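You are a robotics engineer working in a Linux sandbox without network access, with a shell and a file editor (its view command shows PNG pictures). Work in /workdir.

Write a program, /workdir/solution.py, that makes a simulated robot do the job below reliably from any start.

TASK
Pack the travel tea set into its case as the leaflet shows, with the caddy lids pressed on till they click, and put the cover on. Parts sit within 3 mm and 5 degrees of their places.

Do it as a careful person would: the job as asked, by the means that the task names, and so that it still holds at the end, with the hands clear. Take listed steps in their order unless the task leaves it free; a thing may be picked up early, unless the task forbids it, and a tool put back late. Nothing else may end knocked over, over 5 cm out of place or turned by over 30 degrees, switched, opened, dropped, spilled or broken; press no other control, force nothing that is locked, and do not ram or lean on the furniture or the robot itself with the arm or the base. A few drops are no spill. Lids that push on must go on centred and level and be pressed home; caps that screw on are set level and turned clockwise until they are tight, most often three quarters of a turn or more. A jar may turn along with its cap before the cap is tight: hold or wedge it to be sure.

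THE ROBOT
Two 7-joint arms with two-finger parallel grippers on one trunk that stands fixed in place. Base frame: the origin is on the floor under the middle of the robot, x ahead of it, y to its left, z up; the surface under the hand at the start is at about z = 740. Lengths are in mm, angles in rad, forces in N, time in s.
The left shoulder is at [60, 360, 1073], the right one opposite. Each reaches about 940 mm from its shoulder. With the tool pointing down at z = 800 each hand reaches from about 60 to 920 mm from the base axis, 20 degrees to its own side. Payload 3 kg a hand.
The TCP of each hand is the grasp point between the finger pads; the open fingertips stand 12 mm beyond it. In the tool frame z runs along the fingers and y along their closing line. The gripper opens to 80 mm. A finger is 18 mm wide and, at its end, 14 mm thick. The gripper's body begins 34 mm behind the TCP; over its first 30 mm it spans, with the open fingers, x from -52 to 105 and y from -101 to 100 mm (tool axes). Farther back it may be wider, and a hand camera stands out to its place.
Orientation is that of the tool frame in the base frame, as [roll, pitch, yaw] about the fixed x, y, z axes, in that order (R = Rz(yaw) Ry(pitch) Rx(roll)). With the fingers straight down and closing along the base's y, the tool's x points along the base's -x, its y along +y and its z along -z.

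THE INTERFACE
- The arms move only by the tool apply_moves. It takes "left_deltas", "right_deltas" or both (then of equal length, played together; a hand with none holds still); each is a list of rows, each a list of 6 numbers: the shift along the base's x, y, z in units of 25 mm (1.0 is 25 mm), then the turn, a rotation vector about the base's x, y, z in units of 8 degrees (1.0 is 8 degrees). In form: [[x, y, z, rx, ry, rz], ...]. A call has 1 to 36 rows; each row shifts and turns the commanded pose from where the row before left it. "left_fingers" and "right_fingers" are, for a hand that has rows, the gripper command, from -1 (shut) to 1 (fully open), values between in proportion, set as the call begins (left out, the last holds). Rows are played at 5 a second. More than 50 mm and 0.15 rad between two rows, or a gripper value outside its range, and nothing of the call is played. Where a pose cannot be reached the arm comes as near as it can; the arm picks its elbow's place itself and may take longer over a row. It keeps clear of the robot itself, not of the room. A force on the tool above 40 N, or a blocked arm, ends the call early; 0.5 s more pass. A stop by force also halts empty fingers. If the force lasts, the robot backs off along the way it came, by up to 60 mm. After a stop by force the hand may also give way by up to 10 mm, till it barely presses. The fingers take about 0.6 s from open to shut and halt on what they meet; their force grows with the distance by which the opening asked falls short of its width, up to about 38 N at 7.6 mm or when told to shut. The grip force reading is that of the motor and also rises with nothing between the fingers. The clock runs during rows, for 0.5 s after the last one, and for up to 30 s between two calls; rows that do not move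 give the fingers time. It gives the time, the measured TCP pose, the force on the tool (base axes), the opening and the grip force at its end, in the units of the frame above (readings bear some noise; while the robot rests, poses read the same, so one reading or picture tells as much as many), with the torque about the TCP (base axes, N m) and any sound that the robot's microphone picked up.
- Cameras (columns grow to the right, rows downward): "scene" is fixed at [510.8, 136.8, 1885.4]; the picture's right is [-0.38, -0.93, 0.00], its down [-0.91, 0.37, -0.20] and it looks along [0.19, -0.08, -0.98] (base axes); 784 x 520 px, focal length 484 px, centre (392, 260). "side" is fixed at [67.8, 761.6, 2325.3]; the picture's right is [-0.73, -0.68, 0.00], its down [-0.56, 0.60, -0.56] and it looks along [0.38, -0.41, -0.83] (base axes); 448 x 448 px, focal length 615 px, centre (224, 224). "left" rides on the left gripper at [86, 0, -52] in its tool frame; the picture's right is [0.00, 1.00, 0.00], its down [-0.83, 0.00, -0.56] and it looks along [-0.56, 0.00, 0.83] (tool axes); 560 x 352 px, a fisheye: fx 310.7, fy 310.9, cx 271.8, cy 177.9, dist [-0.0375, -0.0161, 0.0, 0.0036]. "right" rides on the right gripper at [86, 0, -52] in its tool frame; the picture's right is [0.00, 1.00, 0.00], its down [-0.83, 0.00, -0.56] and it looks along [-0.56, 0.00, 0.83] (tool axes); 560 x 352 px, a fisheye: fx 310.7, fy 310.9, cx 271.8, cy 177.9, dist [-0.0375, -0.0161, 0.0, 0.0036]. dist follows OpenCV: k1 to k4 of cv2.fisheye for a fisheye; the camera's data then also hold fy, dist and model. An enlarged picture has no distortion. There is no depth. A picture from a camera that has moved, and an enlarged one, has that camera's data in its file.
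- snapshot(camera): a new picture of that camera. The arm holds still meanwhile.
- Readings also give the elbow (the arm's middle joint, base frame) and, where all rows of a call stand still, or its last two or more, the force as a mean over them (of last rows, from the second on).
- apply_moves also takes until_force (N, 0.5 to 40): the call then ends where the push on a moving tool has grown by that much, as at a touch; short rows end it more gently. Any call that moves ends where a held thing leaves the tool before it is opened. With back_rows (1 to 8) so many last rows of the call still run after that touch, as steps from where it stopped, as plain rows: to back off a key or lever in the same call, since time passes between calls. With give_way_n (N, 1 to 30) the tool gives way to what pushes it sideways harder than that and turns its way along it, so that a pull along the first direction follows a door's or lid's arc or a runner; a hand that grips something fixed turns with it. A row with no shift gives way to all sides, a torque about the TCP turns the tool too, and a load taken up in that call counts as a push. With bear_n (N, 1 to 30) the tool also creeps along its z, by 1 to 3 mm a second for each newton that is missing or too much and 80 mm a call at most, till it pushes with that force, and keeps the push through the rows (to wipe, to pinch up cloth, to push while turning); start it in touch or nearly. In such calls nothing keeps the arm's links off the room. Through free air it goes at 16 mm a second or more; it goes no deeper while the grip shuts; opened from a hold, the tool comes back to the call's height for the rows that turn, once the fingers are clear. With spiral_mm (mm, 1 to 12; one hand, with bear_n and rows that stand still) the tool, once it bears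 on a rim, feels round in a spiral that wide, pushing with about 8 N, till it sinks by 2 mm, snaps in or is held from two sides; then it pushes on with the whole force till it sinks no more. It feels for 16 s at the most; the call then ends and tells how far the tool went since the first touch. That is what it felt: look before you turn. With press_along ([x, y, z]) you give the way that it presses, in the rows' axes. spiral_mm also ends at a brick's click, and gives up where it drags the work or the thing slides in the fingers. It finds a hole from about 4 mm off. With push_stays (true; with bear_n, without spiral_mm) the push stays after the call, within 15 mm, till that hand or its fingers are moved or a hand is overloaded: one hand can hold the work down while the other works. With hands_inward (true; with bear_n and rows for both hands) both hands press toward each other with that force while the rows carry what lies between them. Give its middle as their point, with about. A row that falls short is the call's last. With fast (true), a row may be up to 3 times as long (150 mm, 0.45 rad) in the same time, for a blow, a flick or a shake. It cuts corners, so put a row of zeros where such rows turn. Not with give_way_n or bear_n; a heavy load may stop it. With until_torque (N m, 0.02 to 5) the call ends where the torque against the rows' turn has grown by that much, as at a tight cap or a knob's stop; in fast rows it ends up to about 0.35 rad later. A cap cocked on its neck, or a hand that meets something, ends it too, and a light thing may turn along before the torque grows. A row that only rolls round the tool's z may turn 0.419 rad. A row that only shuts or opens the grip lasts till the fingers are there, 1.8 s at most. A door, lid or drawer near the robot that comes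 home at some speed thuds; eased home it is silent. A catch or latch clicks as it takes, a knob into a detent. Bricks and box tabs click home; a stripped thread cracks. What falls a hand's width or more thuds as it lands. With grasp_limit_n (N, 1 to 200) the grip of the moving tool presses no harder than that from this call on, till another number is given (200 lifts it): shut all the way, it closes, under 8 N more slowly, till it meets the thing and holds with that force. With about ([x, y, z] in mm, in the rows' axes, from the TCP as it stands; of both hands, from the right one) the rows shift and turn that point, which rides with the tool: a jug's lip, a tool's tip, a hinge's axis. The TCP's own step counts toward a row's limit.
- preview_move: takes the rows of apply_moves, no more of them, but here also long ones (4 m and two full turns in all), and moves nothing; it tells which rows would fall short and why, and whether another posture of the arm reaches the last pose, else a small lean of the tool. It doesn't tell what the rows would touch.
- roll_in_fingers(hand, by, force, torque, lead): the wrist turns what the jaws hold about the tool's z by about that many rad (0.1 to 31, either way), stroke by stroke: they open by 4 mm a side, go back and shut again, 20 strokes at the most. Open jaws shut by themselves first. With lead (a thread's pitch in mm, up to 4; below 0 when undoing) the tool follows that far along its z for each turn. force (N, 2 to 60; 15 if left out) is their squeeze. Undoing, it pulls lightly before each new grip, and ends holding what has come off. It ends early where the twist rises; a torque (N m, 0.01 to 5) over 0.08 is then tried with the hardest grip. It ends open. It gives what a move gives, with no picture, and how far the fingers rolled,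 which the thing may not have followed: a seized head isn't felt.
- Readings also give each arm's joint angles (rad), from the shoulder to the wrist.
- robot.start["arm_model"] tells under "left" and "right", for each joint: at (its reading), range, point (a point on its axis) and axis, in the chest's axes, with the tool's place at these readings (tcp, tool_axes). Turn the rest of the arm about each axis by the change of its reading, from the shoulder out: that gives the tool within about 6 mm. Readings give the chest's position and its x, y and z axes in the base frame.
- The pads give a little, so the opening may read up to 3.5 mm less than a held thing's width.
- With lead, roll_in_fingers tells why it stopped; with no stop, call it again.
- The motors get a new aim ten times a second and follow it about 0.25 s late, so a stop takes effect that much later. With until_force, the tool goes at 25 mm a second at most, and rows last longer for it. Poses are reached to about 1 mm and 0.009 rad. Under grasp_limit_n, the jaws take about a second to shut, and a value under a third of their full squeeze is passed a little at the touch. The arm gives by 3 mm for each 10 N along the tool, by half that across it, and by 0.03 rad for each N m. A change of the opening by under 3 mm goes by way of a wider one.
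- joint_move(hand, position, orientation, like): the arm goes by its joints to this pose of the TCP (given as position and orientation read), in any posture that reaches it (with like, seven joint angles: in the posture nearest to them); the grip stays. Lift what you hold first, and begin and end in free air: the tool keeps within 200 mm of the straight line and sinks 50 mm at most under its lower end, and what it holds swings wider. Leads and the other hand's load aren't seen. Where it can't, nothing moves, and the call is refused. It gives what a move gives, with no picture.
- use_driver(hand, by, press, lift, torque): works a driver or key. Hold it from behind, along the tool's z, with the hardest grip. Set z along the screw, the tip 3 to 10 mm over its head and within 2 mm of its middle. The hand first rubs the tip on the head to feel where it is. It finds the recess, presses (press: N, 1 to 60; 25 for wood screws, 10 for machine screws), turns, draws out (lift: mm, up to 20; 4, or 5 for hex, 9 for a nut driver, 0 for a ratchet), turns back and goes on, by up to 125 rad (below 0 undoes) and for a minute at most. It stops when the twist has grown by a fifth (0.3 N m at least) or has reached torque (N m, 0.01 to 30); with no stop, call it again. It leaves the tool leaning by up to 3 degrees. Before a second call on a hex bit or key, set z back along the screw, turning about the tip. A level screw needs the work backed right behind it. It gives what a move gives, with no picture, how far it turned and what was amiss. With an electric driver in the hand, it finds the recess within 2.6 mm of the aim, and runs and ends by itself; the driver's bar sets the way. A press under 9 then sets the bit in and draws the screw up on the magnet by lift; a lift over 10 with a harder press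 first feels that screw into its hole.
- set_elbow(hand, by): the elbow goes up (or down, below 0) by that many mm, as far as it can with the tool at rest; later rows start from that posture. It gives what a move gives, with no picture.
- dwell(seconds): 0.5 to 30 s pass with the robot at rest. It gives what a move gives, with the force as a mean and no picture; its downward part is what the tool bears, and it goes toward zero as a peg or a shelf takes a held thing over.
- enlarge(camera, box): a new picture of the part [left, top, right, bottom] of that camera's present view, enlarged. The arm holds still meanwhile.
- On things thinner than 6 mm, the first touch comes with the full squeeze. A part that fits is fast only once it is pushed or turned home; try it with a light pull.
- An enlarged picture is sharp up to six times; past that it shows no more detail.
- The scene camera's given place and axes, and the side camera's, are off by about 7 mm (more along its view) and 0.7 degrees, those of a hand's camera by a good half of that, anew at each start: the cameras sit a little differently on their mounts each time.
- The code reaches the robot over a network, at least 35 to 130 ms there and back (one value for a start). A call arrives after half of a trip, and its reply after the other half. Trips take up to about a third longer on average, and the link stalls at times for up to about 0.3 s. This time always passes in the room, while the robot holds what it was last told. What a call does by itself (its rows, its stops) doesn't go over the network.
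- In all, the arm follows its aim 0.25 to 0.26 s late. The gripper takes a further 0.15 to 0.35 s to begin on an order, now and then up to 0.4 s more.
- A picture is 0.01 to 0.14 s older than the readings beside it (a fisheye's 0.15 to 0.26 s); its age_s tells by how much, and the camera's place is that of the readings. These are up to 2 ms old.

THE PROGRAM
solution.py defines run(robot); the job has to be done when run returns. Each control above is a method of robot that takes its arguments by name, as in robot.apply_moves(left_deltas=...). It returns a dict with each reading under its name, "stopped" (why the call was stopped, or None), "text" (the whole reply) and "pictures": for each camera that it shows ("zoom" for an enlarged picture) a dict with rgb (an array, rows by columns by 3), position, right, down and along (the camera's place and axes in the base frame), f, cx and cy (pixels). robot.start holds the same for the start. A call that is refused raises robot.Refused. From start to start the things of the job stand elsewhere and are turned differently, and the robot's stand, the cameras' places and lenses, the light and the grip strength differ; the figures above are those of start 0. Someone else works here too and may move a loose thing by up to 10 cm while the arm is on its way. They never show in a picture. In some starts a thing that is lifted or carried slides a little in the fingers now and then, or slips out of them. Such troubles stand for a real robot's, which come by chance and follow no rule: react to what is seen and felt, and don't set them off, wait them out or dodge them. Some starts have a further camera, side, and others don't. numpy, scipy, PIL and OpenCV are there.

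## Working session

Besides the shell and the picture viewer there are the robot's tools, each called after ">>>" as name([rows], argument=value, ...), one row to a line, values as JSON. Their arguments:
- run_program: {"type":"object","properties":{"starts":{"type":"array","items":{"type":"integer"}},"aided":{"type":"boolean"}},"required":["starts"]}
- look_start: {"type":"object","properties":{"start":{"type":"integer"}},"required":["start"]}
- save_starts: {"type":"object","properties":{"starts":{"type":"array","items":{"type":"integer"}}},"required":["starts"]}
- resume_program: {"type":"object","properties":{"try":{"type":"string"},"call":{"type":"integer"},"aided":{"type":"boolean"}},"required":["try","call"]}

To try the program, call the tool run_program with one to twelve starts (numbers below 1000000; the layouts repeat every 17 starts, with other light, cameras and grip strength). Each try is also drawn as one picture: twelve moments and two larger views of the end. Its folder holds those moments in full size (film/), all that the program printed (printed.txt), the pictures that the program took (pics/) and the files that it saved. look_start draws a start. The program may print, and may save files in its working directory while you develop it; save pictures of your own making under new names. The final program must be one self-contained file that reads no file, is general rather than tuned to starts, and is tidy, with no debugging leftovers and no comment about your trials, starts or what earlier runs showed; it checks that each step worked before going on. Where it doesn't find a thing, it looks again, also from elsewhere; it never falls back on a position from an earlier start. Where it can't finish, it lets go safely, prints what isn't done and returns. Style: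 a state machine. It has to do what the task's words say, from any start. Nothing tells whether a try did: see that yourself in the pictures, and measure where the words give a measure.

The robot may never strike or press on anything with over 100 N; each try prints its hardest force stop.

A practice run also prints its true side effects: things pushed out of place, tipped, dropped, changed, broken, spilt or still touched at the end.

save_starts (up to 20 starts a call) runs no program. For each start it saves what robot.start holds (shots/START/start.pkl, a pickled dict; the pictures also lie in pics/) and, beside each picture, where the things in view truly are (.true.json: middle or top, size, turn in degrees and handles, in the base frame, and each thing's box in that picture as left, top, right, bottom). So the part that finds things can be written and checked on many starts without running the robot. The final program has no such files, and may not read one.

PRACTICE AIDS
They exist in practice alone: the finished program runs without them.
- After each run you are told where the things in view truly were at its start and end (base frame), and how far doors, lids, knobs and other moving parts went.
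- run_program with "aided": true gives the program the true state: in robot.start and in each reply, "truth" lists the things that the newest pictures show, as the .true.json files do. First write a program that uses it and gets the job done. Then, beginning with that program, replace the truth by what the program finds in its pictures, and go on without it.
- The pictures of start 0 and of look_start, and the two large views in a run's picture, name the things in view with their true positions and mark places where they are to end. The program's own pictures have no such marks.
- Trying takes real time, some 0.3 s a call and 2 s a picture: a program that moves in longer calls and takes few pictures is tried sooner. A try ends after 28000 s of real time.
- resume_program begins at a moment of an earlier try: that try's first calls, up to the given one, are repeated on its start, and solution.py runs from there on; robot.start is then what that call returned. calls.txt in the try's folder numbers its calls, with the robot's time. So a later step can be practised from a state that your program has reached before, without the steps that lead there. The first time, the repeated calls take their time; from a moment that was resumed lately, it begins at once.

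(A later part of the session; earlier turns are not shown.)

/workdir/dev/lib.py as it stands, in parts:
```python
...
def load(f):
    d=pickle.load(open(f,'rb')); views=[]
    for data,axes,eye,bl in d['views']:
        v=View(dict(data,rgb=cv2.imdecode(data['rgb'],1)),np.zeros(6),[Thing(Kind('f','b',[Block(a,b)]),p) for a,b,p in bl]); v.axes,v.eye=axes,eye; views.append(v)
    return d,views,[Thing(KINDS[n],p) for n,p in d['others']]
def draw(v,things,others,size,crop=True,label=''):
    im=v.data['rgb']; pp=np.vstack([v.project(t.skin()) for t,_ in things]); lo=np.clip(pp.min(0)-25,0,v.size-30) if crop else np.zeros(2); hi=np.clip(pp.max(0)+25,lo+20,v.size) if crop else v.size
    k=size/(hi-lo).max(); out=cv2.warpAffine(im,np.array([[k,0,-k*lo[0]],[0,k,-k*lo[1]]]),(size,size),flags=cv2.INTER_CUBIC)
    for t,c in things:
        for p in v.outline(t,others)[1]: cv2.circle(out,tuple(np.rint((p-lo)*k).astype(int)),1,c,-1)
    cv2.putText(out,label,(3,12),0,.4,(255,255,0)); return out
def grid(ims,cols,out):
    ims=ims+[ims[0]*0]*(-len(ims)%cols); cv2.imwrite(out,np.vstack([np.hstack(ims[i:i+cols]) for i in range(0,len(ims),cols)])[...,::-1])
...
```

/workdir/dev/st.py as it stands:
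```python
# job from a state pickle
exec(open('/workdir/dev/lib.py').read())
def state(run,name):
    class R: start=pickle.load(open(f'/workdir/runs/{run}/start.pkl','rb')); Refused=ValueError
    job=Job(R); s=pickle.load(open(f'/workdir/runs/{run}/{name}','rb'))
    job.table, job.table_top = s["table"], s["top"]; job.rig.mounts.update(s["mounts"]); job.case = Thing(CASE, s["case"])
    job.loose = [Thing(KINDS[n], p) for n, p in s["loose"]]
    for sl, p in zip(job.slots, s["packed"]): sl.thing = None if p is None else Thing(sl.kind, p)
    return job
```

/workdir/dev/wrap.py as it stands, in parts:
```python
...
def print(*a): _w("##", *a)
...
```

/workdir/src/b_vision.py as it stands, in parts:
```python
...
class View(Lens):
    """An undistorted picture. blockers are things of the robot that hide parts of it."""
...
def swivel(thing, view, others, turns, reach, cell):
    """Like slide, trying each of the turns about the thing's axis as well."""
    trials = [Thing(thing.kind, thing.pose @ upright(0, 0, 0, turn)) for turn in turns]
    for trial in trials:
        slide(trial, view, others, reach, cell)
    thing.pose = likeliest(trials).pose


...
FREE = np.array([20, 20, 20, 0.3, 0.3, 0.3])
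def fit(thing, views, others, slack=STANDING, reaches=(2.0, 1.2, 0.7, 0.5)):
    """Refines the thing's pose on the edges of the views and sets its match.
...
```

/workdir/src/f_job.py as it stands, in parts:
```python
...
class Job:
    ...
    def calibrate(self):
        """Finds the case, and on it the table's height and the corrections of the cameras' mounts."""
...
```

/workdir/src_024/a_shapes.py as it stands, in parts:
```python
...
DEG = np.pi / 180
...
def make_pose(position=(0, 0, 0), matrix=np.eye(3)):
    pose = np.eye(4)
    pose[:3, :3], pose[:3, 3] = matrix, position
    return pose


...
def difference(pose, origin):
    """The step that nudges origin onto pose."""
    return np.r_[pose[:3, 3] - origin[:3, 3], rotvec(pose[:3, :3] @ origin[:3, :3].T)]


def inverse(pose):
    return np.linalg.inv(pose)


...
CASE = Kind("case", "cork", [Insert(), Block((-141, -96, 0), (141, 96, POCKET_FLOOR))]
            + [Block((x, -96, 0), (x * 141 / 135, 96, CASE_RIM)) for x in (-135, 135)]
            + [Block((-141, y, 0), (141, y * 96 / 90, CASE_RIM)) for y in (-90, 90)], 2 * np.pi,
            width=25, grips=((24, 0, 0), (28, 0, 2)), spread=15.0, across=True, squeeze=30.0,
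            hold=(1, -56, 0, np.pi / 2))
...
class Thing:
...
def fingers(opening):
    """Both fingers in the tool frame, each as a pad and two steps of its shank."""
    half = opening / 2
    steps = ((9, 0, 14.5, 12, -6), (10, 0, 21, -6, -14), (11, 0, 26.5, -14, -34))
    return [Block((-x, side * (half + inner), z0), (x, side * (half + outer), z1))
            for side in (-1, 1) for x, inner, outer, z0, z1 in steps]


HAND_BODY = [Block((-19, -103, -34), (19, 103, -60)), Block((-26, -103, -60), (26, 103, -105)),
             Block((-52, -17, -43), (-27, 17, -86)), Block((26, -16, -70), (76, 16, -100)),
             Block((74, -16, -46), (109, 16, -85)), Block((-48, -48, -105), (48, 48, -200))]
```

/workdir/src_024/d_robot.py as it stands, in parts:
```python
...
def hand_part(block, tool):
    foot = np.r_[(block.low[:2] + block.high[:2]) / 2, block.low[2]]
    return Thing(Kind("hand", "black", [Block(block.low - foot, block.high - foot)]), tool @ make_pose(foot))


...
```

```bash
cd /workdir && head -50 runs/025_start109/log.txt | cut -c1-200; grep -A3 -m3 "c3[0-9]" runs/025_start109/texts.txt | cut -c1-400
```

```text
CALIBRATE 
  c1 t2.8 l n11 d[-184.2  291.1  -13.4] -> [ 407.9  430.8 1033.3] ytl[ 0.  -0.1 -0.1] F[ 0.4 -0.5  0. ] w80.1 g0.0 {'left_fingers': 1.0}  
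  c2 t5.2 r n9 d[ 87.6 257.9  -3.7] -> [ 408.1 -431.5 1032.7] ytl[-0.1  0.1 -0.1] F[-0.3  0.2  0.2] w79.9 g0.0 {'right_fingers': 1.0}  
  c4 t11.8 l n20 d[ 273.9 -487.6  -89.6] -> [682.7 -58.2 943.3] ytl[10.9 -7.9  0. ] F[-1.1 -0.5  0.5] w80.1 g0.0 {'left_fingers': 1.0}  
  c6 t15.6 l n16 d[18.3 31.4 -8.5] -> [703.1 -25.2 935.8] ytl[-39.   -0.3 -22.2] F[ 0.3 -0.4  0.4] w80.1 g0.2 {'left_fingers': 1.0}  
  c8 t18.5 l n11 d[45.7 57.1 -1. ] -> [747.   31.1 934.9] ytl[-39.6   0.1  22.1] F[ 0.1  0.3 -0.2] w80.1 g0.1 {'left_fingers': 1.0}  
  c10 t22.7 l n18 d[23.9  1.7 -0.7] -> [771.8  32.6 933. ] ytl[-119.     0.4   14. ] F[ 0.  -0.9  0.8] w80.1 g0.1 {'left_fingers': 1.0}  
  c12 t27.4 l n20 d[  2.7 -71.4 -12.2] -> [774.8 -38.8 921.7] ytl[-189.    17.9    0.1] F[0.2 1.1 0.1] w80.1 g0.1 {'left_fingers': 1.0}  
  c14 t39.2 l n36 d[ -62.2  111.7 -124.9] -> [711.4  73.  796.2] ytl[-23.9  -0.1  -0.2] F[0.2 0.7 0.2] w0.0 g35.1 {'left_fingers': -1.0}  
  c15 t43.1 l n17 d[  1.2  -0.1 -15.4] -> [713.5  72.5 782.1] ytl[-23.9   0.    0.3] F[-0.2  0.6  0.1] w0.0 g34.6 {'until_force': 4.0}  
## calibrate: the cork is not where it was seen
RECOVER 
  c16 t44.7 l n5 d[ 0.  0. 60.] -> [713.9  71.1 842.1] ytl[-23.9   0.    0.3] F[ 0.  -0.4 -0.3] w0.0 g34.5   
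CALIBRATE 
  c17 t48.5 l n16 d[-303.8  359.   191. ] -> [ 411.3  431.5 1033.8] ytl[ 0.4 -0.3 -0.2] F[ 0.6 -0.9  0.1] w79.5 g0.0 {'left_fingers': 1.0}  
  c19 t55.2 l n21 d[ 335.9 -500.7  -95.5] -> [747.5 -70.7 936. ] ytl[ 11.9 -10.6  -2.6] F[-0.2  0.2  0.5] w79.5 g0.0 {'left_fingers': 1.0}  
  c21 t58.8 l n15 d[ 10.5  39.  -11.4] -> [756.1 -31.1 926.3] ytl[-40.6  -8.7 -21.2] F[ 0.2 -0.6  0.7] w79.5 g0.0 {'left_fingers': 1.0}  
  c23 t61.9 l n12 d[46.  55.  -4.4] -> [803.8  25.2 922.5] ytl[-34.4  -8.1  23.9] F[ 0.1 -0.3 -0.2] w79.5 g0.1 {'left_fingers': 1.0}  
  c25 t66.3 l n19 d[30.5 -2.5  8.5] -> [832.9  22.6 929.7] ytl[-117.7    0.    17.9] F[0.2 0.3 0.4] w79.5 g0.0 {'left_fingers': 1.0}  
  c27 t71.5 l n22 d[-10.  -62.5 -12.3] -> [823.3 -39.7 917.9] ytl[-188.1   29.1    4.3] F[ 0.1  0.2 -0.7] w79.5 g0.1 {'left_fingers': 1.0}  
  c29 t79.0 l n36 d[-59.4  85.1 -94.3] -> [793.4  -5.1 919.5] ytl[-122.6   17.4    2.8] F[ 1.2 -0.4  0.4] w0.1 g34.8 {'left_fingers': -1.0}  
  c30 t80.0 l n2 d[  0.    0.  -26.5] -> [793.1  -3.7 892.9] ytl[-122.6   17.4    2.7] F[ 0.3  0.6 -0.2] w0.1 g35.1 {'left_fingers': -1.0}  
  c31 t81.1 l n21 d[-29.2  49.1 -95.8] -> [789.8   2.4 886.7] ytl[-115.1   16.     2.6] F[-0.9  0.2  0.7] w0.1 g34.9 {'left_fingers': -1.0}  
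## calibrate: the left arm did not get where it was sent
RECOVER 
  c32 t82.8 l n5 d[ 0.  0. 60.] -> [788.5   3.8 946.3] ytl[-115.3   16.1    2.9] F[ 0.2 -0.2  0.6] w0.1 g34.7   
CALIBRATE 
  c33 t88.6 l n23 d[-378.4  426.3   86.8] -> [ 410.6  426.8 1033.9] ytl[ 0.1 -0.3 -0.6] F[-1.  -0.2  0. ] w79.4 g0.0 {'left_fingers': 1.0}  
  c35 t95.4 l n21 d[ 336.6 -496.   -95.6] -> [748.6 -67.4 938.1] ytl[ 12.3 -10.7  -2.5] F[ 0.7 -0.2 -0.7] w79.4 g0.0 {'left_fingers': 1.0}  
  c37 t99.2 l n16 d[  9.4  35.7 -13.5] -> [758.2 -32.  924.2] ytl[-41.   -8.9 -21.2] F[0.4 0.7 0. ] w79.4 g0.1 {'left_fingers': 1.0}  
  c39 t102.3 l n12 d[43.9 55.9 -2.3] -> [801.   24.7 921.5] ytl[-34.   -8.2  23.9] F[ 0.2 -0.2  0.5] w79.4 g0.0 {'left_fingers': 1.0}  
  c41 t106.7 l n19 d[33.3 -2.   9.5] -> [835.5  22.3 931.7] ytl[-117.7   -0.2   18.4] F[0.5 0.7 0.9] w79.4 g0.0 {'left_fingers': 1.0}  
  c43 t111.8 l n22 d[-12.6 -62.2 -14.3] -> [823.9 -39.9 917.5] ytl[-187.8   29.6    3.8] F[0.  0.2 0.6] w79.4 g0.0 {'left_fingers': 1.0}  
  c45 t119.4 l n36 d[-59.7  85.4 -94. ] -> [792.3  -5.2 922.6] ytl[-122.6   17.5    2.7] F[-1.6 -0.2  0.1] w0.0 g34.7 {'left_fingers': -1.0}  
  c46 t120.5 l n2 d[  0.    0.  -26.5] -> [793.   -4.7 895.3] ytl[-122.6   17.5    2.7] F[-0.1  0.1 -0.2] w0.0 g33.9 {'left_fingers': -1.0}  
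  c47 t121.5 l n21 d[-28.8  50.2 -98.3] -> [791.1  -2.1 890.9] ytl[-119.1   16.9    2.4] F[-0.1  0.6 -0.1] w0.0 g35.0 {'left_fingers': -1.0}  
## calibrate: the left arm did not get where it was sent
RECOVER 
CALIBRATE 
  c48 t126.9 l n24 d[-381.   432.2  142.2] -> [ 407.   428.9 1033.9] ytl[-0.1 -0.1 -0.2] F[ 0.2 -0.8 -0.8] w80.0 g0.0 {'left_fingers': 1.0}  
  c50 t133.6 l n21 d[ 340.2 -498.1  -95.6] -> [751.2 -69.9 936.2] ytl[ 12.5 -11.   -2.3] F[ 0.2 -0.1 -0.3] w80.0 g0.0 {'left_fingers': 1.0}  
  c52 t137.5 l n16 d[  6.8  38.2 -11.6] -> [755.  -30.4 926.7] ytl[-40.9  -8.7 -21.2] F[-0.2 -0.1 -0.6] w80.0 g0.1 {'left_fingers': 1.0}  
  c54 t140.5 l n12 d[47.1 54.3 -4.8] -> [802.3  23.4 922.3] ytl[-34.4  -8.2  23.7] F[-0.2  0.4  0. ] w80.0 g0.2 {'left_fingers': 1.0}  
  c56 t144.9 l n19 d[32.  -0.7  8.7] -> [834.8  23.8 931.2] ytl[-117.5   -0.2   18.1] F[ 0.7  1.1 -0.2] w80.0 g0.0 {'left_fingers': 1.0}  
  c58 t150.0 l n22 d[-11.9 -63.7 -13.8] -> [822.1 -39.7 916.4] ytl[-187.9   29.6    4.3] F[-1.  -0.1  0. ] w80.0 g0.1 {'left_fingers': 1.0}  
  c60 t157.5 l n36 d[-58.   85.  -56.1] -> [793.6  -2.5 921. ] ytl[-122.1   17.6    2.7] F[ 0.  -0.5  0.1] w0.0 g34.5 {'left_fingers': -1.0}  
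  c61 t158.6 l n3 d[  0.    0.  -63.5] -> [791.   -3.  858.1] ytl[-122.    17.6    2.4] F[0.5 0.4 0.6] w0.0 g34.6 {'left_fingers': -1.0}  
  c62 t159.8 l n21 d[-26.9  48.3 -61.2] -> [788.8   2.  853.4] ytl[-114.7   16.1    2.5] F[ 0.  -0.3 -0.7] w0.0 g34.9 {'left_fingers': -1.0}  
## calibrate: the left arm did not get where it was sent
RECOVER 
```

```bash
cd /workdir && grep -A4 -E "^--- c(29|30|31|32|45|46|47) " runs/025_start109/texts.txt | cut -c1-500; sed -n 1,6p runs/025_start109/texts.txt | cut -c1-300; python - <<'EOF'
import pickle
s=pickle.load(open('runs/025_start109/start.pkl','rb')); 
m=s['arm_model']['left']; print(m)
EOF
```

```text
{'at': [0.31294, 0.11362, 0.08168, 1.99072, -0.01065, 1.0376, 0.39968], 'range': [[-2.86234, 2.86234], [-1.72788, 1.72788], [-2.86234, 2.86234], [0.10472, 3.03687], [-2.86234, 2.86234], [-0.57596, 3.12414], [-3.64774, 2.07694]], 'point': [[60.0, 360.0, 0.0], [60.0, 360.0, 0.0], [94.1, 349.0, 314.0], [169.7, 317.4, 304.6], [513.4, 173.3, 180.5], [513.4, 173.3, 180.5], [594.4, 139.0, 73.5]], 'axis': [[0.0, 0.0, -1.0], [0.3079, 0.9514, 0.0], [-0.1078, 0.0349, -0.9936], [0.384, 0.9233, -0.0092], [-0.7934, 0.335, 0.5082], [0.389, 0.9212, 0.0], [-0.0001, 0.0001, 1.0]], 'slides': [False, False, False, False, False, False, False], 'tcp': [594.4, 139.0, -26.5], 'tool_axes': [[-1.0, 0.0, -0.0001], [0.0, 1.0, -0.0001], [0.0001, -0.0001, -1.0]]}
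```

```bash
cd /workdir && cat dev/fv.py; python dev/fv.py tmp/a.png 2 700 runs/025_start101/f112_carry_cover.pkl runs/025_start101/f113_carry_case.pkl runs/025_start100/f1{0,1}*_carry_case.pkl 2>&1 | tail -3; grep -n -A22 "^CARRY cover" runs/025_start100/log.txt | cut -c1-200; for s in 102 103 104 105 106 107 108 110 111; do grep -A4 "^CARRY cover" runs/025_start$s/log.txt | grep -E "carry_c" ; grep "^## cover" runs/025_start$s/log.txt; done | cut -c1-200
```

```text
# fit viewer: python dev/fv.py OUT COLS SIZE files...   (overlay of 'after' pose; red=before)
import sys,pickle,os,glob,time
exec(''.join(open(f).read() for f in sorted(glob.glob('/workdir/src/*.py'))))
np.set_printoptions(precision=2,suppress=True,linewidth=170)
KINDS={k.name:k for k in list(globals().values()) if isinstance(k,Kind)}
def load(f):
    d=pickle.load(open(f,'rb')); views=[]
    for data,axes,eye,bl in d['views']:
        v=View(dict(data,rgb=cv2.imdecode(data['rgb'],1)),np.zeros(6),[Thing(Kind('f','b',[Block(a,b)]),p) for a,b,p in bl]); v.axes,v.eye=axes,eye; views.append(v)
    return d,views,[Thing(KINDS[n],p) for n,p in d['others']]
def draw(v,things,others,size,crop=True,label=''):
    im=v.data['rgb']; pp=np.vstack([v.project(t.skin()) for t,_ in things]); lo=np.clip(pp.min(0)-25,0,v.size-30) if crop else np.zeros(2); hi=np.clip(pp.max(0)+25,lo+20,v.size) if crop else v.size
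    k=size/(hi-lo).max(); out=cv2.warpAffine(im,np.array([[k,0,-k*lo[0]],[0,k,-k*lo[1]]]),(size,size),flags=cv2.INTER_CUBIC)
    for t,c in things:
        for p in v.outline(t,others)[1]: cv2.circle(out,tuple(np.rint((p-lo)*k).astype(int)),1,c,-1)
    cv2.putText(out,label,(3,12),0,.4,(255,255,0)); return out
def grid(ims,cols,out):
    ims=ims+[ims[0]*0]*(-len(ims)%cols); cv2.imwrite(out,np.vstack([np.hstack(ims[i:i+cols]) for i in range(0,len(ims),cols)])[...,::-1])
if __name__=='__main__':
    ims=[]
    for f in sys.argv[4:]:
        d,views,others=load(f); k=KINDS[d['kind']]
        ims.append(draw(views[0],[(Thing(k,d['after']),(255,0,255) if d['ok'] else (255,0,0))],others,int(sys.argv[3]),not os.environ.get('FULL'),os.path.basename(f)[:-4]))
    grid(ims,int(sys.argv[2]),sys.argv[1])
587:CARRY cover
588-  c382 t699.2 l n28 d[-126.1 -304.6  105.5] -> [785.  -65.4 957.2] ytl[-93.7  -0.3  23.8] F[-0.6 -0.7 -5.6] w11.1 g42.0   
589-  c383 t702.4 r n13 d[221.4 208.7   5.2] -> [ 632.8 -218.7 1037.9] ytl[ 44.7 -14.9  -0. ] F[0.9 0.6 0.4] w79.9 g0.0 {'right_fingers': 1.0}  
590-  f108_carry_cover c384 ok=True m0.78 at[786.9 -64.1 846. ] yaw86.79 lean0.6 moved[0.3 1.5 1. ] [ 0.8 -0.3  0.4]
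591-  f109_carry_case c384 ok=True m0.71 at[783.3 -66.7 740.2] yaw-93.30 lean0.0 moved[-3.6 -2.7 -0. ] [ 0.  -0.   0.2]
592-SEAT cover
593-  c385 t707.1 l n8 d[ -3.   -1.5 -76.8] -> [783.2 -66.  880.3] ytl[-93.8  -0.6  23.4] F[ 0.8  1.4 -4.3] w11.1 g42.2 {'until_force': 8.0}  
594-  c386 t708.1 l n2 d[-1.2 -0.9  0.1] -> [782.4 -65.8 880.9] ytl[-93.6  -0.7  23.8] F[ 1.7  2.5 -3.4] w11.1 g41.6   
595-  c387 t709.0 l n2 d[-0.7 -1.4 -0.5] -> [782.5 -65.9 880.8] ytl[-93.7  -0.7  23.7] F[ 1.   4.9 -3.1] w11.1 g41.8   
596-  c388 t710.0 l n2 d[-0.6 -1.3 -0.4] -> [782.5 -65.9 880.8] ytl[-93.7  -0.7  23.7] F[ 2.5  4.4 -2.3] w11.1 g41.7   
597-  c389 t711.0 l n2 d[-0.6 -1.3 -0.4] -> [782.5 -65.9 880.8] ytl[-93.5  -0.8  23.8] F[ 5.6  6.  -1.3] w11.2 g42.2   
598-  c390 t712.0 l n3 d[ 0.   0.  -5.9] -> [783.2 -65.9 880.3] ytl[-93.6  -0.7  23.7] F[ 0.9  0.6 -3.5] w11.1 g42.8 {'until_force': 6.0} STOP row 2 (left hand): the force on the tool changed by as mu
599-  c391 t718.2 l n2 d[0. 0. 0.] -> [786.8 -65.5 877.3] ytl[-93.6  -0.3  23.6] F[-1.2  1.6 -1.7] w11.1 g42.0 {'bear_n': 9.0, 'spiral_mm': 3.0, 'press_along': [0, 0, -1]} STOP row 2 (left hand): it s
600-## spiral
601-RELEASE cover
602-  c392 t720.0 l n4 d[0. 0. 0.] -> [786.8 -65.5 877.2] ytl[-93.6  -0.3  23.6] F[ 0.2  0.  -0.3] w32.1 g0.0 {'left_fingers': -0.19999999999999996}  
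603-  c393 t721.8 l n6 d[ 0.  0. 50.] -> [789.1 -65.  926.8] ytl[-93.6  -0.3  23.6] F[ 0.2  0.4 -0.5] w32.1 g0.1   
604-VERIFY cover
605-  f110_verify_cover c394 ok=True m0.78 at[788.1 -64.4 766.2] yaw86.85 lean0.0 moved[ 4.7  2.3 -0. ] [ 0.  -0.   0.2]
606-## cover [-2.5  4.6  0. ] 0.0 -179.8 m0.78 CORRECT
607-CHOOSE cover
608-  plan right cover at[788.1 -64.4 766.2] to[783.3 -66.7 766.2] lean0>0 cost0.3 LIFT grasp[  0.    0.3 113. ] open41.0 cpu0.1
609-APPROACH cover
--
620:CARRY cover
621-  c404 t743.7 r n8 d[-3.7 -2.1 79. ] -> [784.2 -65.8 957.8] ytl[86.5  0.  -6. ] F[-0.7  0.3 -4.2] w11.5 g41.9   
622-  c405 t747.3 l n15 d[ 218.9 -338.6    1.7] -> [ 626.1   89.9 1035.6] ytl[-44.9 -14.8   0.1] F[-0.2  0.6  0.1] w79.7 g0.0 {'left_fingers': 1.0}  
623-  f112_carry_cover c406 ok=True m0.77 at[784.9 -67.9 845.9] yaw86.39 lean0.2 moved[ 1.4 -0.7  0.8] [-0.2 -0.  -0.4]
624-  f113_carry_case c406 ok=True m0.68 at[786.6 -63.7 740.2] yaw-93.50 lean0.0 moved[3.3 3.  0. ] [-0.  -0.  -0.2]
625-SEAT cover
626-  c407 t752.1 r n8 d[  1.7   3.8 -76.7] -> [785.2 -62.5 881.6] ytl[86.4  0.  -6.1] F[ 0.7 -0.5 -4.8] w11.5 g42.3 {'until_force': 8.0}  
627-  c408 t753.1 r n2 d[ 0.7  0.3 -0.5] -> [786.8 -61.7 880.9] ytl[86.5  0.  -6. ] F[ 0.1 -0.2 -5.5] w11.5 g42.1   
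628-  c409 t754.1 r n2 d[-0.9 -0.2  0.2] -> [785.8 -61.5 881.2] ytl[86.5  0.  -6. ] F[ 0.9  0.  -4.6] w11.5 g41.6   
629-  c410 t755.4 r n3 d[ 0.   0.  -5.6] -> [785.9 -62.1 878.4] ytl[86.4  0.  -6. ] F[ 0.6 -0.2 -1.5] w11.5 g41.6 {'until_force': 6.0} STOP row 3 (right hand): the force on the tool changed by as much
630-RELEASE cover
631-  c411 t757.2 r n4 d[0. 0. 0.] -> [785.9 -62.1 878.3] ytl[86.4  0.  -6. ] F[-0.3  0.1  0.2] w32.3 g0.2 {'right_fingers': -0.1975}  
632-  c412 t758.9 r n6 d[ 0.   0.  48.9] -> [785.4 -62.5 928.3] ytl[86.5  0.  -6. ] F[0.6 0.  0.8] w32.3 g0.0   
633-VERIFY cover
634-  f114_verify_cover c413 ok=True m0.67 at[786.4 -64.3 766.2] yaw86.57 lean0.0 moved[-0.2 -0.6  0. ] [-0.  -0.   0.1]
635-## cover [ 0.6 -0.2  0. ] 0.0 -179.9 m0.67 
636-CHOOSE cover
637-FINISH 
638-  c414 t762.7 l n13 d[-216.1  339.8   -2.7] -> [ 410.9  427.9 1031.4] ytl[ 0.2 -0.1  0.1] F[-0.6 -0.4  0.4] w79.7 g0.1 {'left_fingers': 1.0}  
639-  c415 t767.2 r n17 d[-375.5 -367.4  104.8] -> [ 410.6 -428.9 1030.3] ytl[ 0.1 -0.2 -0.1] F[ 0.2  1.3 -1. ] w79.6 g0.0 {'right_fingers': 1.0}  
640-## The tea set is packed and the cover is on.
## cover [ 0.3  0.5 -0. ] 0.0 -179.8 m0.72 
  f101_carry_cover c342 ok=True m0.75 at[741.7 -69.4 845.5] yaw90.02 lean0.8 moved[1.4 0.7 1. ] [ 0.7 -0.5  0.1]
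  f102_carry_case c342 ok=True m0.73 at[740.8 -69.7 740.3] yaw-89.95 lean0.0 moved[ 0.4 -0.1  0. ] [ 0. -0. -0.]
## cover [-0.8  0.1  0. ] 0.0 -180.0 m0.78 
  f106_carry_cover c346 ok=True m0.82 at[771.2 -51.3 847.3] yaw92.19 lean0.1 moved[1.  0.3 1.7] [ 0.1 -0.1  0.4]
  f107_carry_case c346 ok=True m0.73 at[770.6 -52.4 740.1] yaw-88.27 lean0.0 moved[ 0.2 -0.2  0. ] [-0.   0.   0.1]
## cover [0.3 0.2 0. ] 0.0 -179.9 m0.73 
  f102_carry_cover c339 ok=True m0.86 at[770.5 -66.1 844.9] yaw83.59 lean0.9 moved[ 2.1  0.1 -0.1] [-0.2 -0.2  0.1]
  f103_carry_case c339 ok=True m0.86 at[768.2 -65.7 740.5] yaw-96.44 lean0.0 moved[ 0.3 -0.5  0. ] [-0.  0. -0.]
## cover [-0.2 -0.1  0. ] 0.0 -179.9 m0.76 
  f104_carry_cover c341 ok=True m0.85 at[787.9 -54.4 845.1] yaw94.49 lean0.4 moved[2.2 0.5 0.3] [ 0.1 -0.3 -0. ]
  f105_carry_case c341 ok=True m0.73 at[785.3 -56.5 740.5] yaw-85.80 lean0.0 moved[ 0.5 -0.9  0. ] [-0.  0.  0.]
## cover [-1.1 -0.   0. ] 0.0 -179.9 m0.81 
  f103_carry_cover c374 ok=True m0.80 at[771.1 -60.8 843.9] yaw97.66 lean0.5 moved[0.7 0.7 0. ] [-0.  -0.   0.3]
  f104_carry_case c374 ok=True m0.83 at[770.6 -61.  740.3] yaw-82.00 lean0.0 moved[ 0.4 -1.4  0. ] [-0.   0.   0.2]
## cover [-0.7  0.  -0. ] 0.0 -180.0 m0.75 
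  f102_carry_cover c399 ok=True m0.79 at[754.4 -69.3 845.5] yaw86.14 lean0.2 moved[2.1 0.7 0.7] [-0.1 -0.1  0.5]
  f103_carry_case c399 ok=True m0.61 at[751.5 -69.3 740.3] yaw-94.24 lean0.0 moved[-0.2  0.3  0. ] [ 0.  -0.   0.3]
## cover [0.4 0.2 0. ] 0.0 179.9 m0.69 
  f100_carry_cover c325 ok=True m0.83 at[715.5 -59.2 844.9] yaw93.79 lean0.5 moved[ 1.5  0.5 -0. ] [ 0.   0.  -0.1]
  f101_carry_case c325 ok=True m0.80 at[713.9 -61.2 740.2] yaw-85.88 lean0.0 moved[-0.6 -0.2 -0. ] [-0.  -0.   0.2]
## cover [0.6 0.6 0. ] 0.0 -179.9 m0.68 
  f102_carry_cover c325 ok=True m0.83 at[752.5 -62.1 845. ] yaw96.16 lean0.7 moved[ 1.3 -0.2  0.6] [-0.1 -0.3  0.5]
  f103_carry_case c325 ok=True m0.61 at[750.2 -62.1 740.3] yaw-84.23 lean0.0 moved[-0.3 -0.1  0. ] [ 0.  0. -0.]
## cover [ 0. -0.  0.] 0.0 -179.9 m0.79 
```

View /workdir/tmp/a.png

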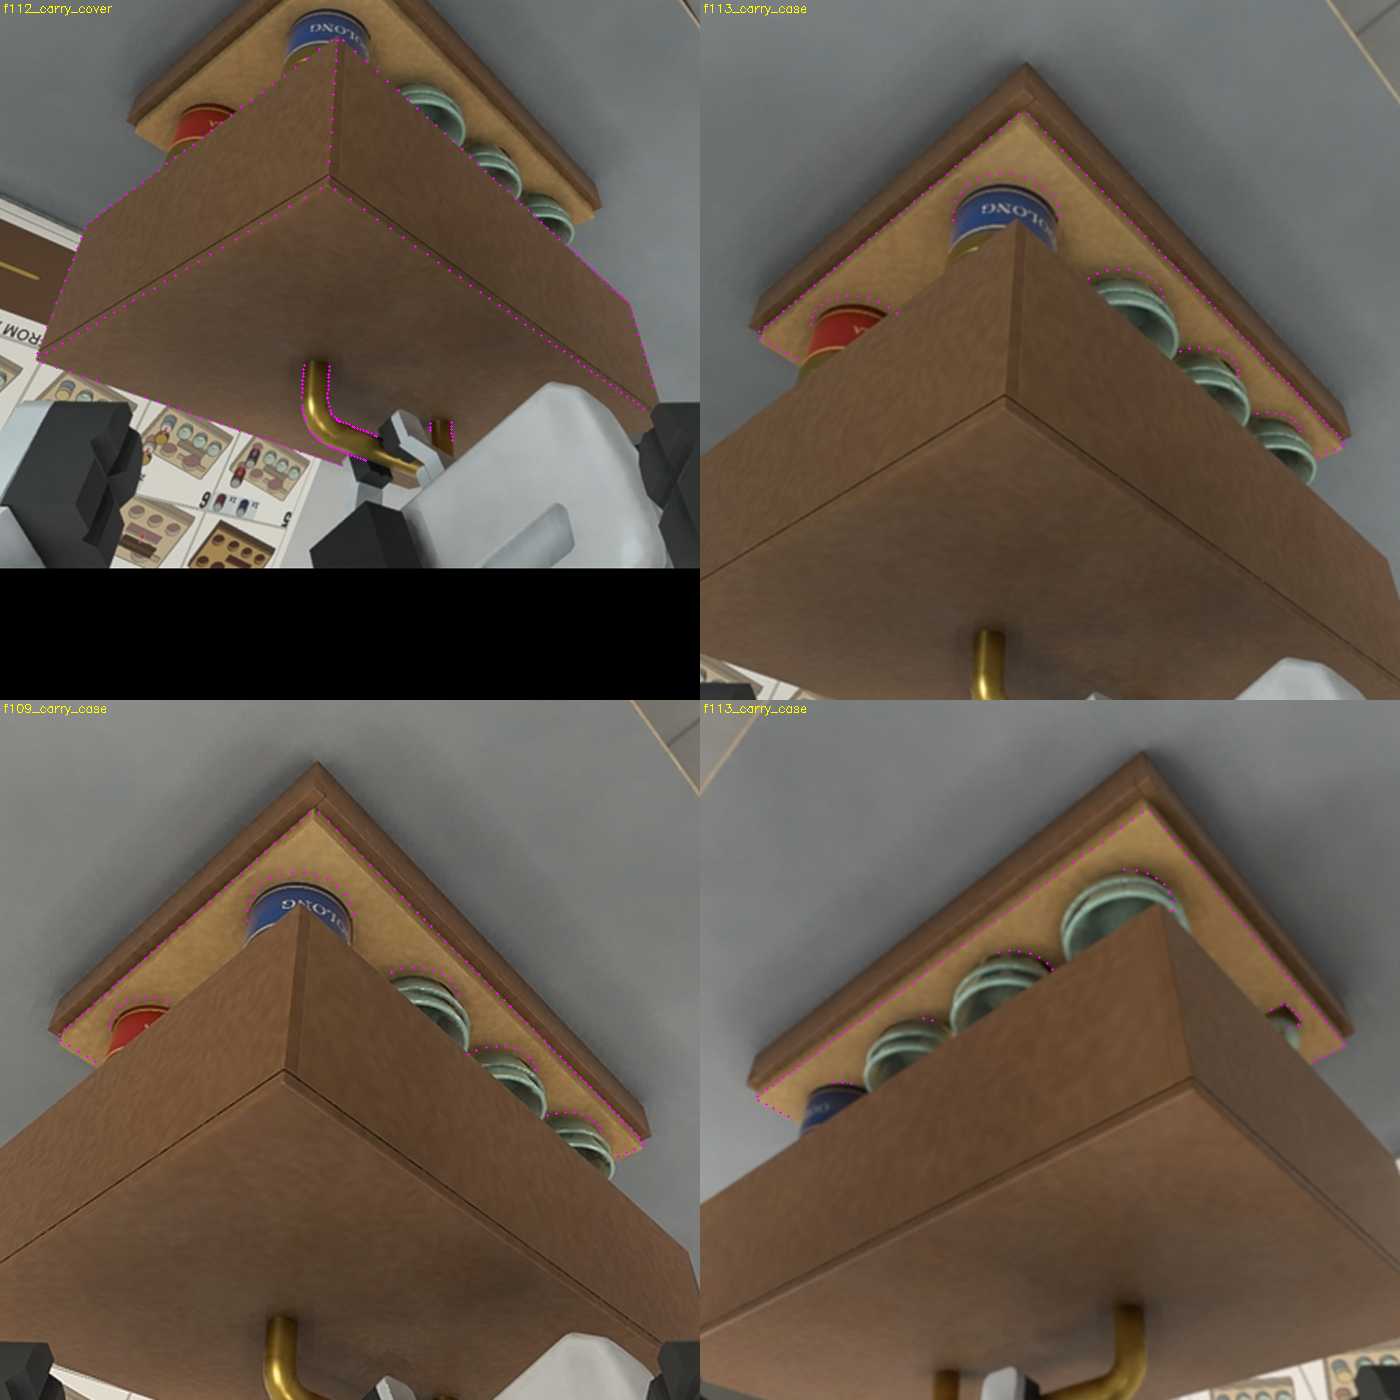

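```bash
cd /workdir && ls runs/025_start102/pics | grep png | head -40 | tr '\n' ' '; cat runs/025_start102/pics/024_zoom.json | head -c 600; echo; sed -n 1,24p runs/025_start102/log.txt | cut -c1-160; grep -E "^  case" runs/025_start1*/log.txt | cut -c14-260; sed -n 1,30p runs/025_start102/calls.txt | tr '\n' ';'
```

```text
000_left.png 000_right.png 000_scene.png 000_side.png 004_scene.png 007_zoom.png 009_zoom.png 012_zoom.png 014_zoom.png 017_zoom.png 024_zoom.png 027_zoom.png 029_zoom.png 032_zoom.png 034_zoom.png 037_scene.png 040_zoom.png 042_zoom.png 045_zoom.png 047_zoom.png 050_zoom.png 057_zoom.png 060_zoom.png 062_zoom.png 065_zoom.png 067_zoom.png 070_scene.png 072_zoom.png 075_zoom.png 077_zoom.png 079_zoom.png 082_zoom.png 089_zoom.png 091_zoom.png 094_zoom.png 096_zoom.png 098_zoom.png 101_scene.png 103_zoom.png 105_zoom.png {"position": [605.9, 0.7, 983.2], "right": [0.298, 0.9546, 0.0033], "down": [0.7064, -0.2229, 0.6718], "along": [0.642, -0.1979, -0.7408], "f": 318.4, "cx": 314.6, "cy": 351.5, "age_s": 0.189}
CALIBRATE 
  c1 t3.4 l n10 d[-164.3  253.4  -53.8] -> [ 411.1  430.9 1033.4] ytl[0. 0. 0.] F[0.6 0.6 1.1] w80.0 g0.1 {'left_fingers': 1.0}  
  c2 t5.5 r n7 d[-167.4  -40.7  -50. ] -> [ 409.6 -428.8 1032.2] ytl[ 0.  -0.1 -0. ] F[ 0.2 -0.6  0. ] w80.2 g0.0 {'right_fingers': 1.0}  
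  c4 t12.3 l n20 d[ 276.5 -501.7  -89.5] -> [686.8 -71.2 944.1] ytl[10.  -8.  -0.3] F[-0.8 -0.9 -0.7] w80.0 g0.0 {'left_fingers': 1.0}  
  c6 t17.0 l n16 d[20.4 30.3 -9.3] -> [706.7 -42.2 934.8] ytl[-39.6   0.  -21.7] F[-0.4 -0.1  0. ] w80.0 g0.1 {'left_fingers': 1.0}  
  c8 t20.0 l n11 d[49.  59.4 -0. ] -> [755.6  17.8 935. ] ytl[-39.9   0.1  21.9] F[-0.3 -1.1 -0.3] w80.0 g0.1 {'left_fingers': 1.0}  
  c10 t24.4 l n18 d[22.2  0.1 -0.8] -> [778.4  18.4 933.9] ytl[-119.8    0.    14.2] F[ 1.   0.4 -0.7] w80.0 g0.1 {'left_fingers': 1.0}  
  c12 t29.1 l n20 d[  2.1 -72.1 -13.1] -> [780.4 -54.  921.3] ytl[-190.    18.1    0.2] F[-0.3  0.5 -0.4] w80.0 g0.1 {'left_fingers': 1.0}  
  c14 t41.2 l n36 d[ -69.7  121.7 -124.4] -> [710.4  68.4 795.3] ytl[-24.1  -0.2  -0.5] F[ 0.9 -0.3  0.4] w0.1 g15.9 {'left_fingers': -1.0}  
  c15 t44.1 l n16 d[  0.3  -0.7 -14.4] -> [710.5  67.4 788. ] ytl[-24.1   0.1  -0.1] F[-0.3 -0.2  0.2] w0.1 g16.3 {'until_force': 4.0} STOP row 11 (left hand): 
  c16 t52.5 l n18 d[-300.3  362.6  245. ] -> [ 410.3  430.1 1034.1] ytl[-0.1 -0.   0.2] F[ 1.2  0.2 -0.2] w80.2 g0.0 {'left_fingers': 1.0}  
  c17 t56.7 r n18 d[284.9 401.5 -88.8] -> [694.5 -26.5 943.5] ytl[-17.3  -8.    0.3] F[-0.2  0.3 -0.5] w80.2 g0.0 {'right_fingers': 1.0}  
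  c19 t60.9 r n17 d[ 57.  -96.4  -8.7] -> [ 751.7 -123.8  935.6] ytl[ 32.8   0.2 -21.9] F[-0.5  0.5  0.9] w80.2 g0.0 {'right_fingers': 1.0}  
  c21 t63.8 r n11 d[-41.1  64.5  -0.8] -> [711.4 -59.3 934.8] ytl[33.1 -0.2 21.8] F[-0.5  0.3  0.8] w80.2 g0.0 {'right_fingers': 1.0}  
  c23 t69.0 r n22 d[ 62.  -67.   -0.7] -> [ 773.4 -126.9  934.4] ytl[112.4   0.  -14.1] F[-1.  -0.1  0.6] w80.2 g0.0 {'right_fingers': 1.0}  
  c25 t73.8 r n20 d[ 11.6  71.3 -13.6] -> [785.  -55.4 920.6] ytl[182.9  17.9   0. ] F[ 0.1  1.  -0.1] w80.2 g0.1 {'right_fingers': 1.0}  
## calibrate: the right camera's views of the case do not agree
RECOVER 
CALIBRATE 
  c27 t84.2 r n34 d[-374.8 -374.6  112.4] -> [ 409.7 -430.6 1033.7] ytl[-0.2  0.   0.1] F[-0.4  0.7 -0.2] w80.2 g0.0 {'right_fingers': 1.0}  
  c29 t91.0 l n20 d[ 277.1 -500.7  -90.1] -> [687.8 -70.6 942.8] ytl[ 9.9 -7.9 -0.1] F[-0.1 -0.6  0.1] w80.2 g0.0 {'left_fingers': 1.0}  
  c31 t95.0 l n16 d[19.4 29.7 -8. ] -> [706.4 -41.8 935.2] ytl[-39.6  -0.  -21.6] F[-0.1 -0.8 -0.1] w80.2 g0.1 {'left_fingers': 1.0}  
  c33 t98.0 l n11 d[49.3 59.  -0.4] -> [755.9  17.9 934.8] ytl[-39.7   0.1  21.7] F[0.5 0.3 1. ] w80.2 g0.0 {'left_fingers': 1.0}  
  c35 t102.3 l n18 d[21.9 -0.  -0.7] -> [777.9  17.3 933.9] ytl[-120.    -0.3   14.2] F[ 0.2  0.  -0.7] w80.2 g0.0 {'left_fingers': 1.0}  
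t100/log.txt:  case [787.28, -63.92, 740.25] -93.15459175873256 {'scene': [-3.87, 0.35, 1.4, -0.71, -0.25, 0.47], 'left': [0.51, -2.64, 4.64, -0.17, 0.36, 0.09], 'right': [1.04, 2.46, -5.98, -0.22, -0.65, 0.29]}
t101/log.txt:  case [783.76, -54.4, 740.35] -93.97410030575124 {'scene': [-1.73, -2.62, 6.9, 0.81, -0.7, -0.65], 'left': [-4.45, -0.88, -0.84, -0.35, 0.11, -0.16], 'right': [-1.93, -2.47, 3.93, -0.01, -0.21, 0.25]}
t102/log.txt:  case [786.79, -55.82, 740.15] -90.71560472475146 {'scene': [3.96, -3.24, 9.47, -0.02, 0.06, 0.59], 'left': [2.62, -2.1, 1.79, -0.35, 0.57, -0.15], 'right': [-1.2, -2.16, -8.08, 0.28, 0.14, -0.09]}
t103/log.txt:  case [740.97, -69.9, 740.33] -90.06675134790034 {'scene': [-5.72, 1.31, 10.86, -0.31, -0.04, -0.54], 'left': [-1.48, -2.09, -7.38, 0.46, -0.16, 0.35], 'right': [2.05, 0.58, 6.48, -0.26, 0.17, -0.14]}
t104/log.txt:  case [770.84, -52.14, 740.15] -88.31438698229923 {'scene': [-1.6, -1.72, 8.57, 0.49, -0.05, 0.49], 'left': [-0.67, 2.48, 1.57, 0.13, -0.07, -0.06], 'right': [2.76, -1.96, 7.33, 0.07, 0.18, 0.0]}
t105/log.txt:  case [768.38, -64.96, 740.52] -96.45980491247889 {'scene': [2.1, -1.37, 18.14, 0.23, 0.63, -0.74], 'left': [-1.74, -1.08, -4.79, 0.32, 0.04, -0.08], 'right': [-1.23, 0.07, -7.99, 0.07, -0.38, 0.19]}
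t106/log.txt:  case [785.28, -56.13, 740.46] -85.83495080372516 {'scene': [-1.54, -3.14, -1.54, 0.23, 0.27, 0.1], 'left': [0.41, 4.33, 0.43, -0.36, -0.0, -0.29], 'right': [0.53, 0.15, 11.44, -0.02, -0.12, -0.38]}
t107/log.txt:  case [770.72, -59.42, 740.26] -82.04142739665836 {'scene': [-1.8, 3.27, -1.17, 0.22, -0.42, 0.58], 'left': [-4.22, 3.41, 2.38, 0.1, -0.19, 0.04], 'right': [0.76, -0.96, 11.65, 0.1, 0.21, -0.24]}
t108/log.txt:  case [752.12, -68.95, 740.33] -94.51164383111238 {'scene': [0.83, -4.09, 3.4, 0.5, -0.29, -0.63], 'left': [2.04, 1.48, -2.37, -0.1, 0.46, -0.19], 'right': [-1.66, -1.13, 5.05, 0.01, -0.22, -0.29]}
t110/log.txt:  case [714.65, -61.24, 740.19] -86.00609058721624 {'scene': [-4.53, 5.6, -0.36, -0.2, -0.06, -0.36], 'left': [3.47, 2.26, -3.25, -0.03, 0.19, -0.33], 'right': [0.32, -2.57, 0.3, -0.38, -0.09, -0.14]}
t111/log.txt:  case [750.71, -61.67, 740.27] -84.27497675846354 {'scene': [-7.5, -3.66, 1.93, -0.02, -0.31, -0.32], 'left': [-5.52, 1.87, 5.54, 0.26, 0.55, 0.3], 'right': [0.27, -3.43, -5.36, -0.47, 0.28, 0.24]}
1 3.4 s apply_moves;2 5.5 s apply_moves;3 5.6 s snapshot;4 12.3 s apply_moves;5 12.4 s enlarge;6 17.0 s apply_moves;7 17.1 s enlarge;8 20.0 s apply_moves;9 20.1 s enlarge;10 24.4 s apply_moves;11 24.5 s enlarge;12 29.1 s apply_moves;13 29.3 s enlarge;14 41.2 s apply_moves;15 44.1 s apply_moves;16 52.5 s apply_moves;17 56.7 s apply_moves;18 56.8 s enlarge;19 60.9 s apply_moves;20 61.0 s enlarge;21 63.8 s apply_moves;22 64.0 s enlarge;23 69.0 s apply_moves;24 69.1 s enlarge;25 73.8 s apply_moves;26 73.9 s enlarge;27 84.2 s apply_moves;28 84.3 s snapshot;29 91.0 s apply_moves;30 91.1 s enlarge;
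```

```bash
cd /workdir && cat > dev/cal.py <<'EOF'
# replay of calibration pictures
exec(open('/workdir/dev/st.py').read())
import json
def zooms(run,first,n):
    fs=sorted(glob.glob(f'/workdir/runs/{run}/pics/*_zoom.json'))[first:first+n]; out=[]
    for f in fs:
        d={k:np.array(v) if isinstance(v,list) else v for k,v in json.load(open(f)).items()}; d['rgb']=cv2.imread(f[:-4]+'png')[...,::-1].copy(); out.append(d)
    return out
def hand_views(run,cam,first,n=5):
    s=pickle.load(open(f'/workdir/runs/{run}/start.pkl','rb')); p=s['pictures'][cam]
    cp=lambda d: make_pose(d['position'],np.array([d['right'],d['down'],d['along']]).T)
    tool0=make_pose(s[cam+'_position'],Rotation.from_euler('xyz',s[cam+'_orientation']).as_matrix()); rel=inverse(cp(p))@tool0
    return [View(d,np.zeros(6),[hand_part(b,cp(d)@rel) for b in fingers(80)+HAND_BODY[:1]]) for d in zooms(run,first,n)]
def final(run):
    return pickle.load(open(sorted(glob.glob(f'/workdir/runs/{run}/s*_survey.pkl'))[0],'rb'))
EOF
cat > tmp/c1.py <<'EOF'
exec(open('/workdir/dev/cal.py').read())
ims=[]
for run,first in (('025_start102',5),('025_start102',15),('025_start107',5)):
    s=final(run); views=hand_views(run,'right',first); print(run,views[0].size)
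    for v in views:
        seen=Thing(CASE,s['case']); swivel(seen,v,[],np.arange(-4.5,4.6,1.5)*DEG,48,3.0); p1=seen.pose
        m=fit(seen,[v],[],FREE,(5,3,2,1.2,.8,.8)); print('  ',difference(p1,s['case'])[:3],round(m,2),seen.edges_seen,difference(seen.pose,s['case'])*[1,1,1,57,57,57])
        ims.append(draw(v,[(seen,(255,0,255))],[],380))
    print(calibrate(views,Thing(CASE,s['case']),[],np.zeros(6),[30,30,1e-6,1e-6,1e-6,.1]))
grid(ims,5,'/workdir/tmp/a.png')
EOF
python tmp/c1.py
```

```text
025_start102 [560 560]
   [3. 0. 0.] 0.99 479 [ 7.23  0.16 -6.08  0.17 -0.05  0.24]
   [3. 0. 0.] 0.99 424 [ 4.32  2.67 -6.79  0.04  0.29  0.19]
   [0. 6. 0.] 0.8 466 [ 1.46  5.89 -4.35  0.03  0.78  0.21]
   [-3.  0.  0.] 0.93 479 [-2.14  5.2  -7.25 -0.36  0.21  0.12]
   [0. 0. 0.] 0.99 459 [-3.07 -1.84 -8.45 -0.47 -0.09  0.08]
(array([-1.47, -1.9 , -8.29,  0.  ,  0.  ,  0.  ]), 0.4871245750636185)
025_start102 [560 560]
   [3. 0. 0.] 0.99 479 [ 6.89  0.45 -6.09  0.19 -0.02  0.24]
   [3. 0. 0.] 0.99 425 [ 4.22  2.35 -6.82  0.08  0.25  0.19]
   [0. 6. 0.] 0.79 465 [ 1.28  6.02 -4.42  0.06  0.79  0.26]
   [-3.  0.  0.] 0.92 479 [-2.24  5.32 -7.43 -0.38  0.17  0.15]
   [0. 0. 0.] 0.99 458 [-3.03 -1.95 -8.31 -0.46 -0.09  0.06]
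(array([-1.24, -1.95, -8.28,  0.  ,  0.  ,  0.  ]), 0.4695783884830282)
025_start107 [560 560]
   [ 0. -3.  0.] 0.99 479 [-6.65  2.08  9.09 -0.07 -0.05  0.3 ]
   [-6.  3.  0.] 0.98 427 [-7.74  0.1   9.11 -0.11 -0.02  0.33]
   [ 0. -3.  0.] 0.99 460 [-2.49 -6.48  8.91  0.05 -0.09  0.29]
   [-3.  0.  0.] 0.98 479 [ 0.12 -6.67  9.49 -0.2   0.06  0.27]
   [3. 0. 0.] 0.49 466 [ 6.91  0.69  4.33  0.85 -6.7   0.25]
(array([0., 0., 0., 0., 0., 0.]), inf)
```

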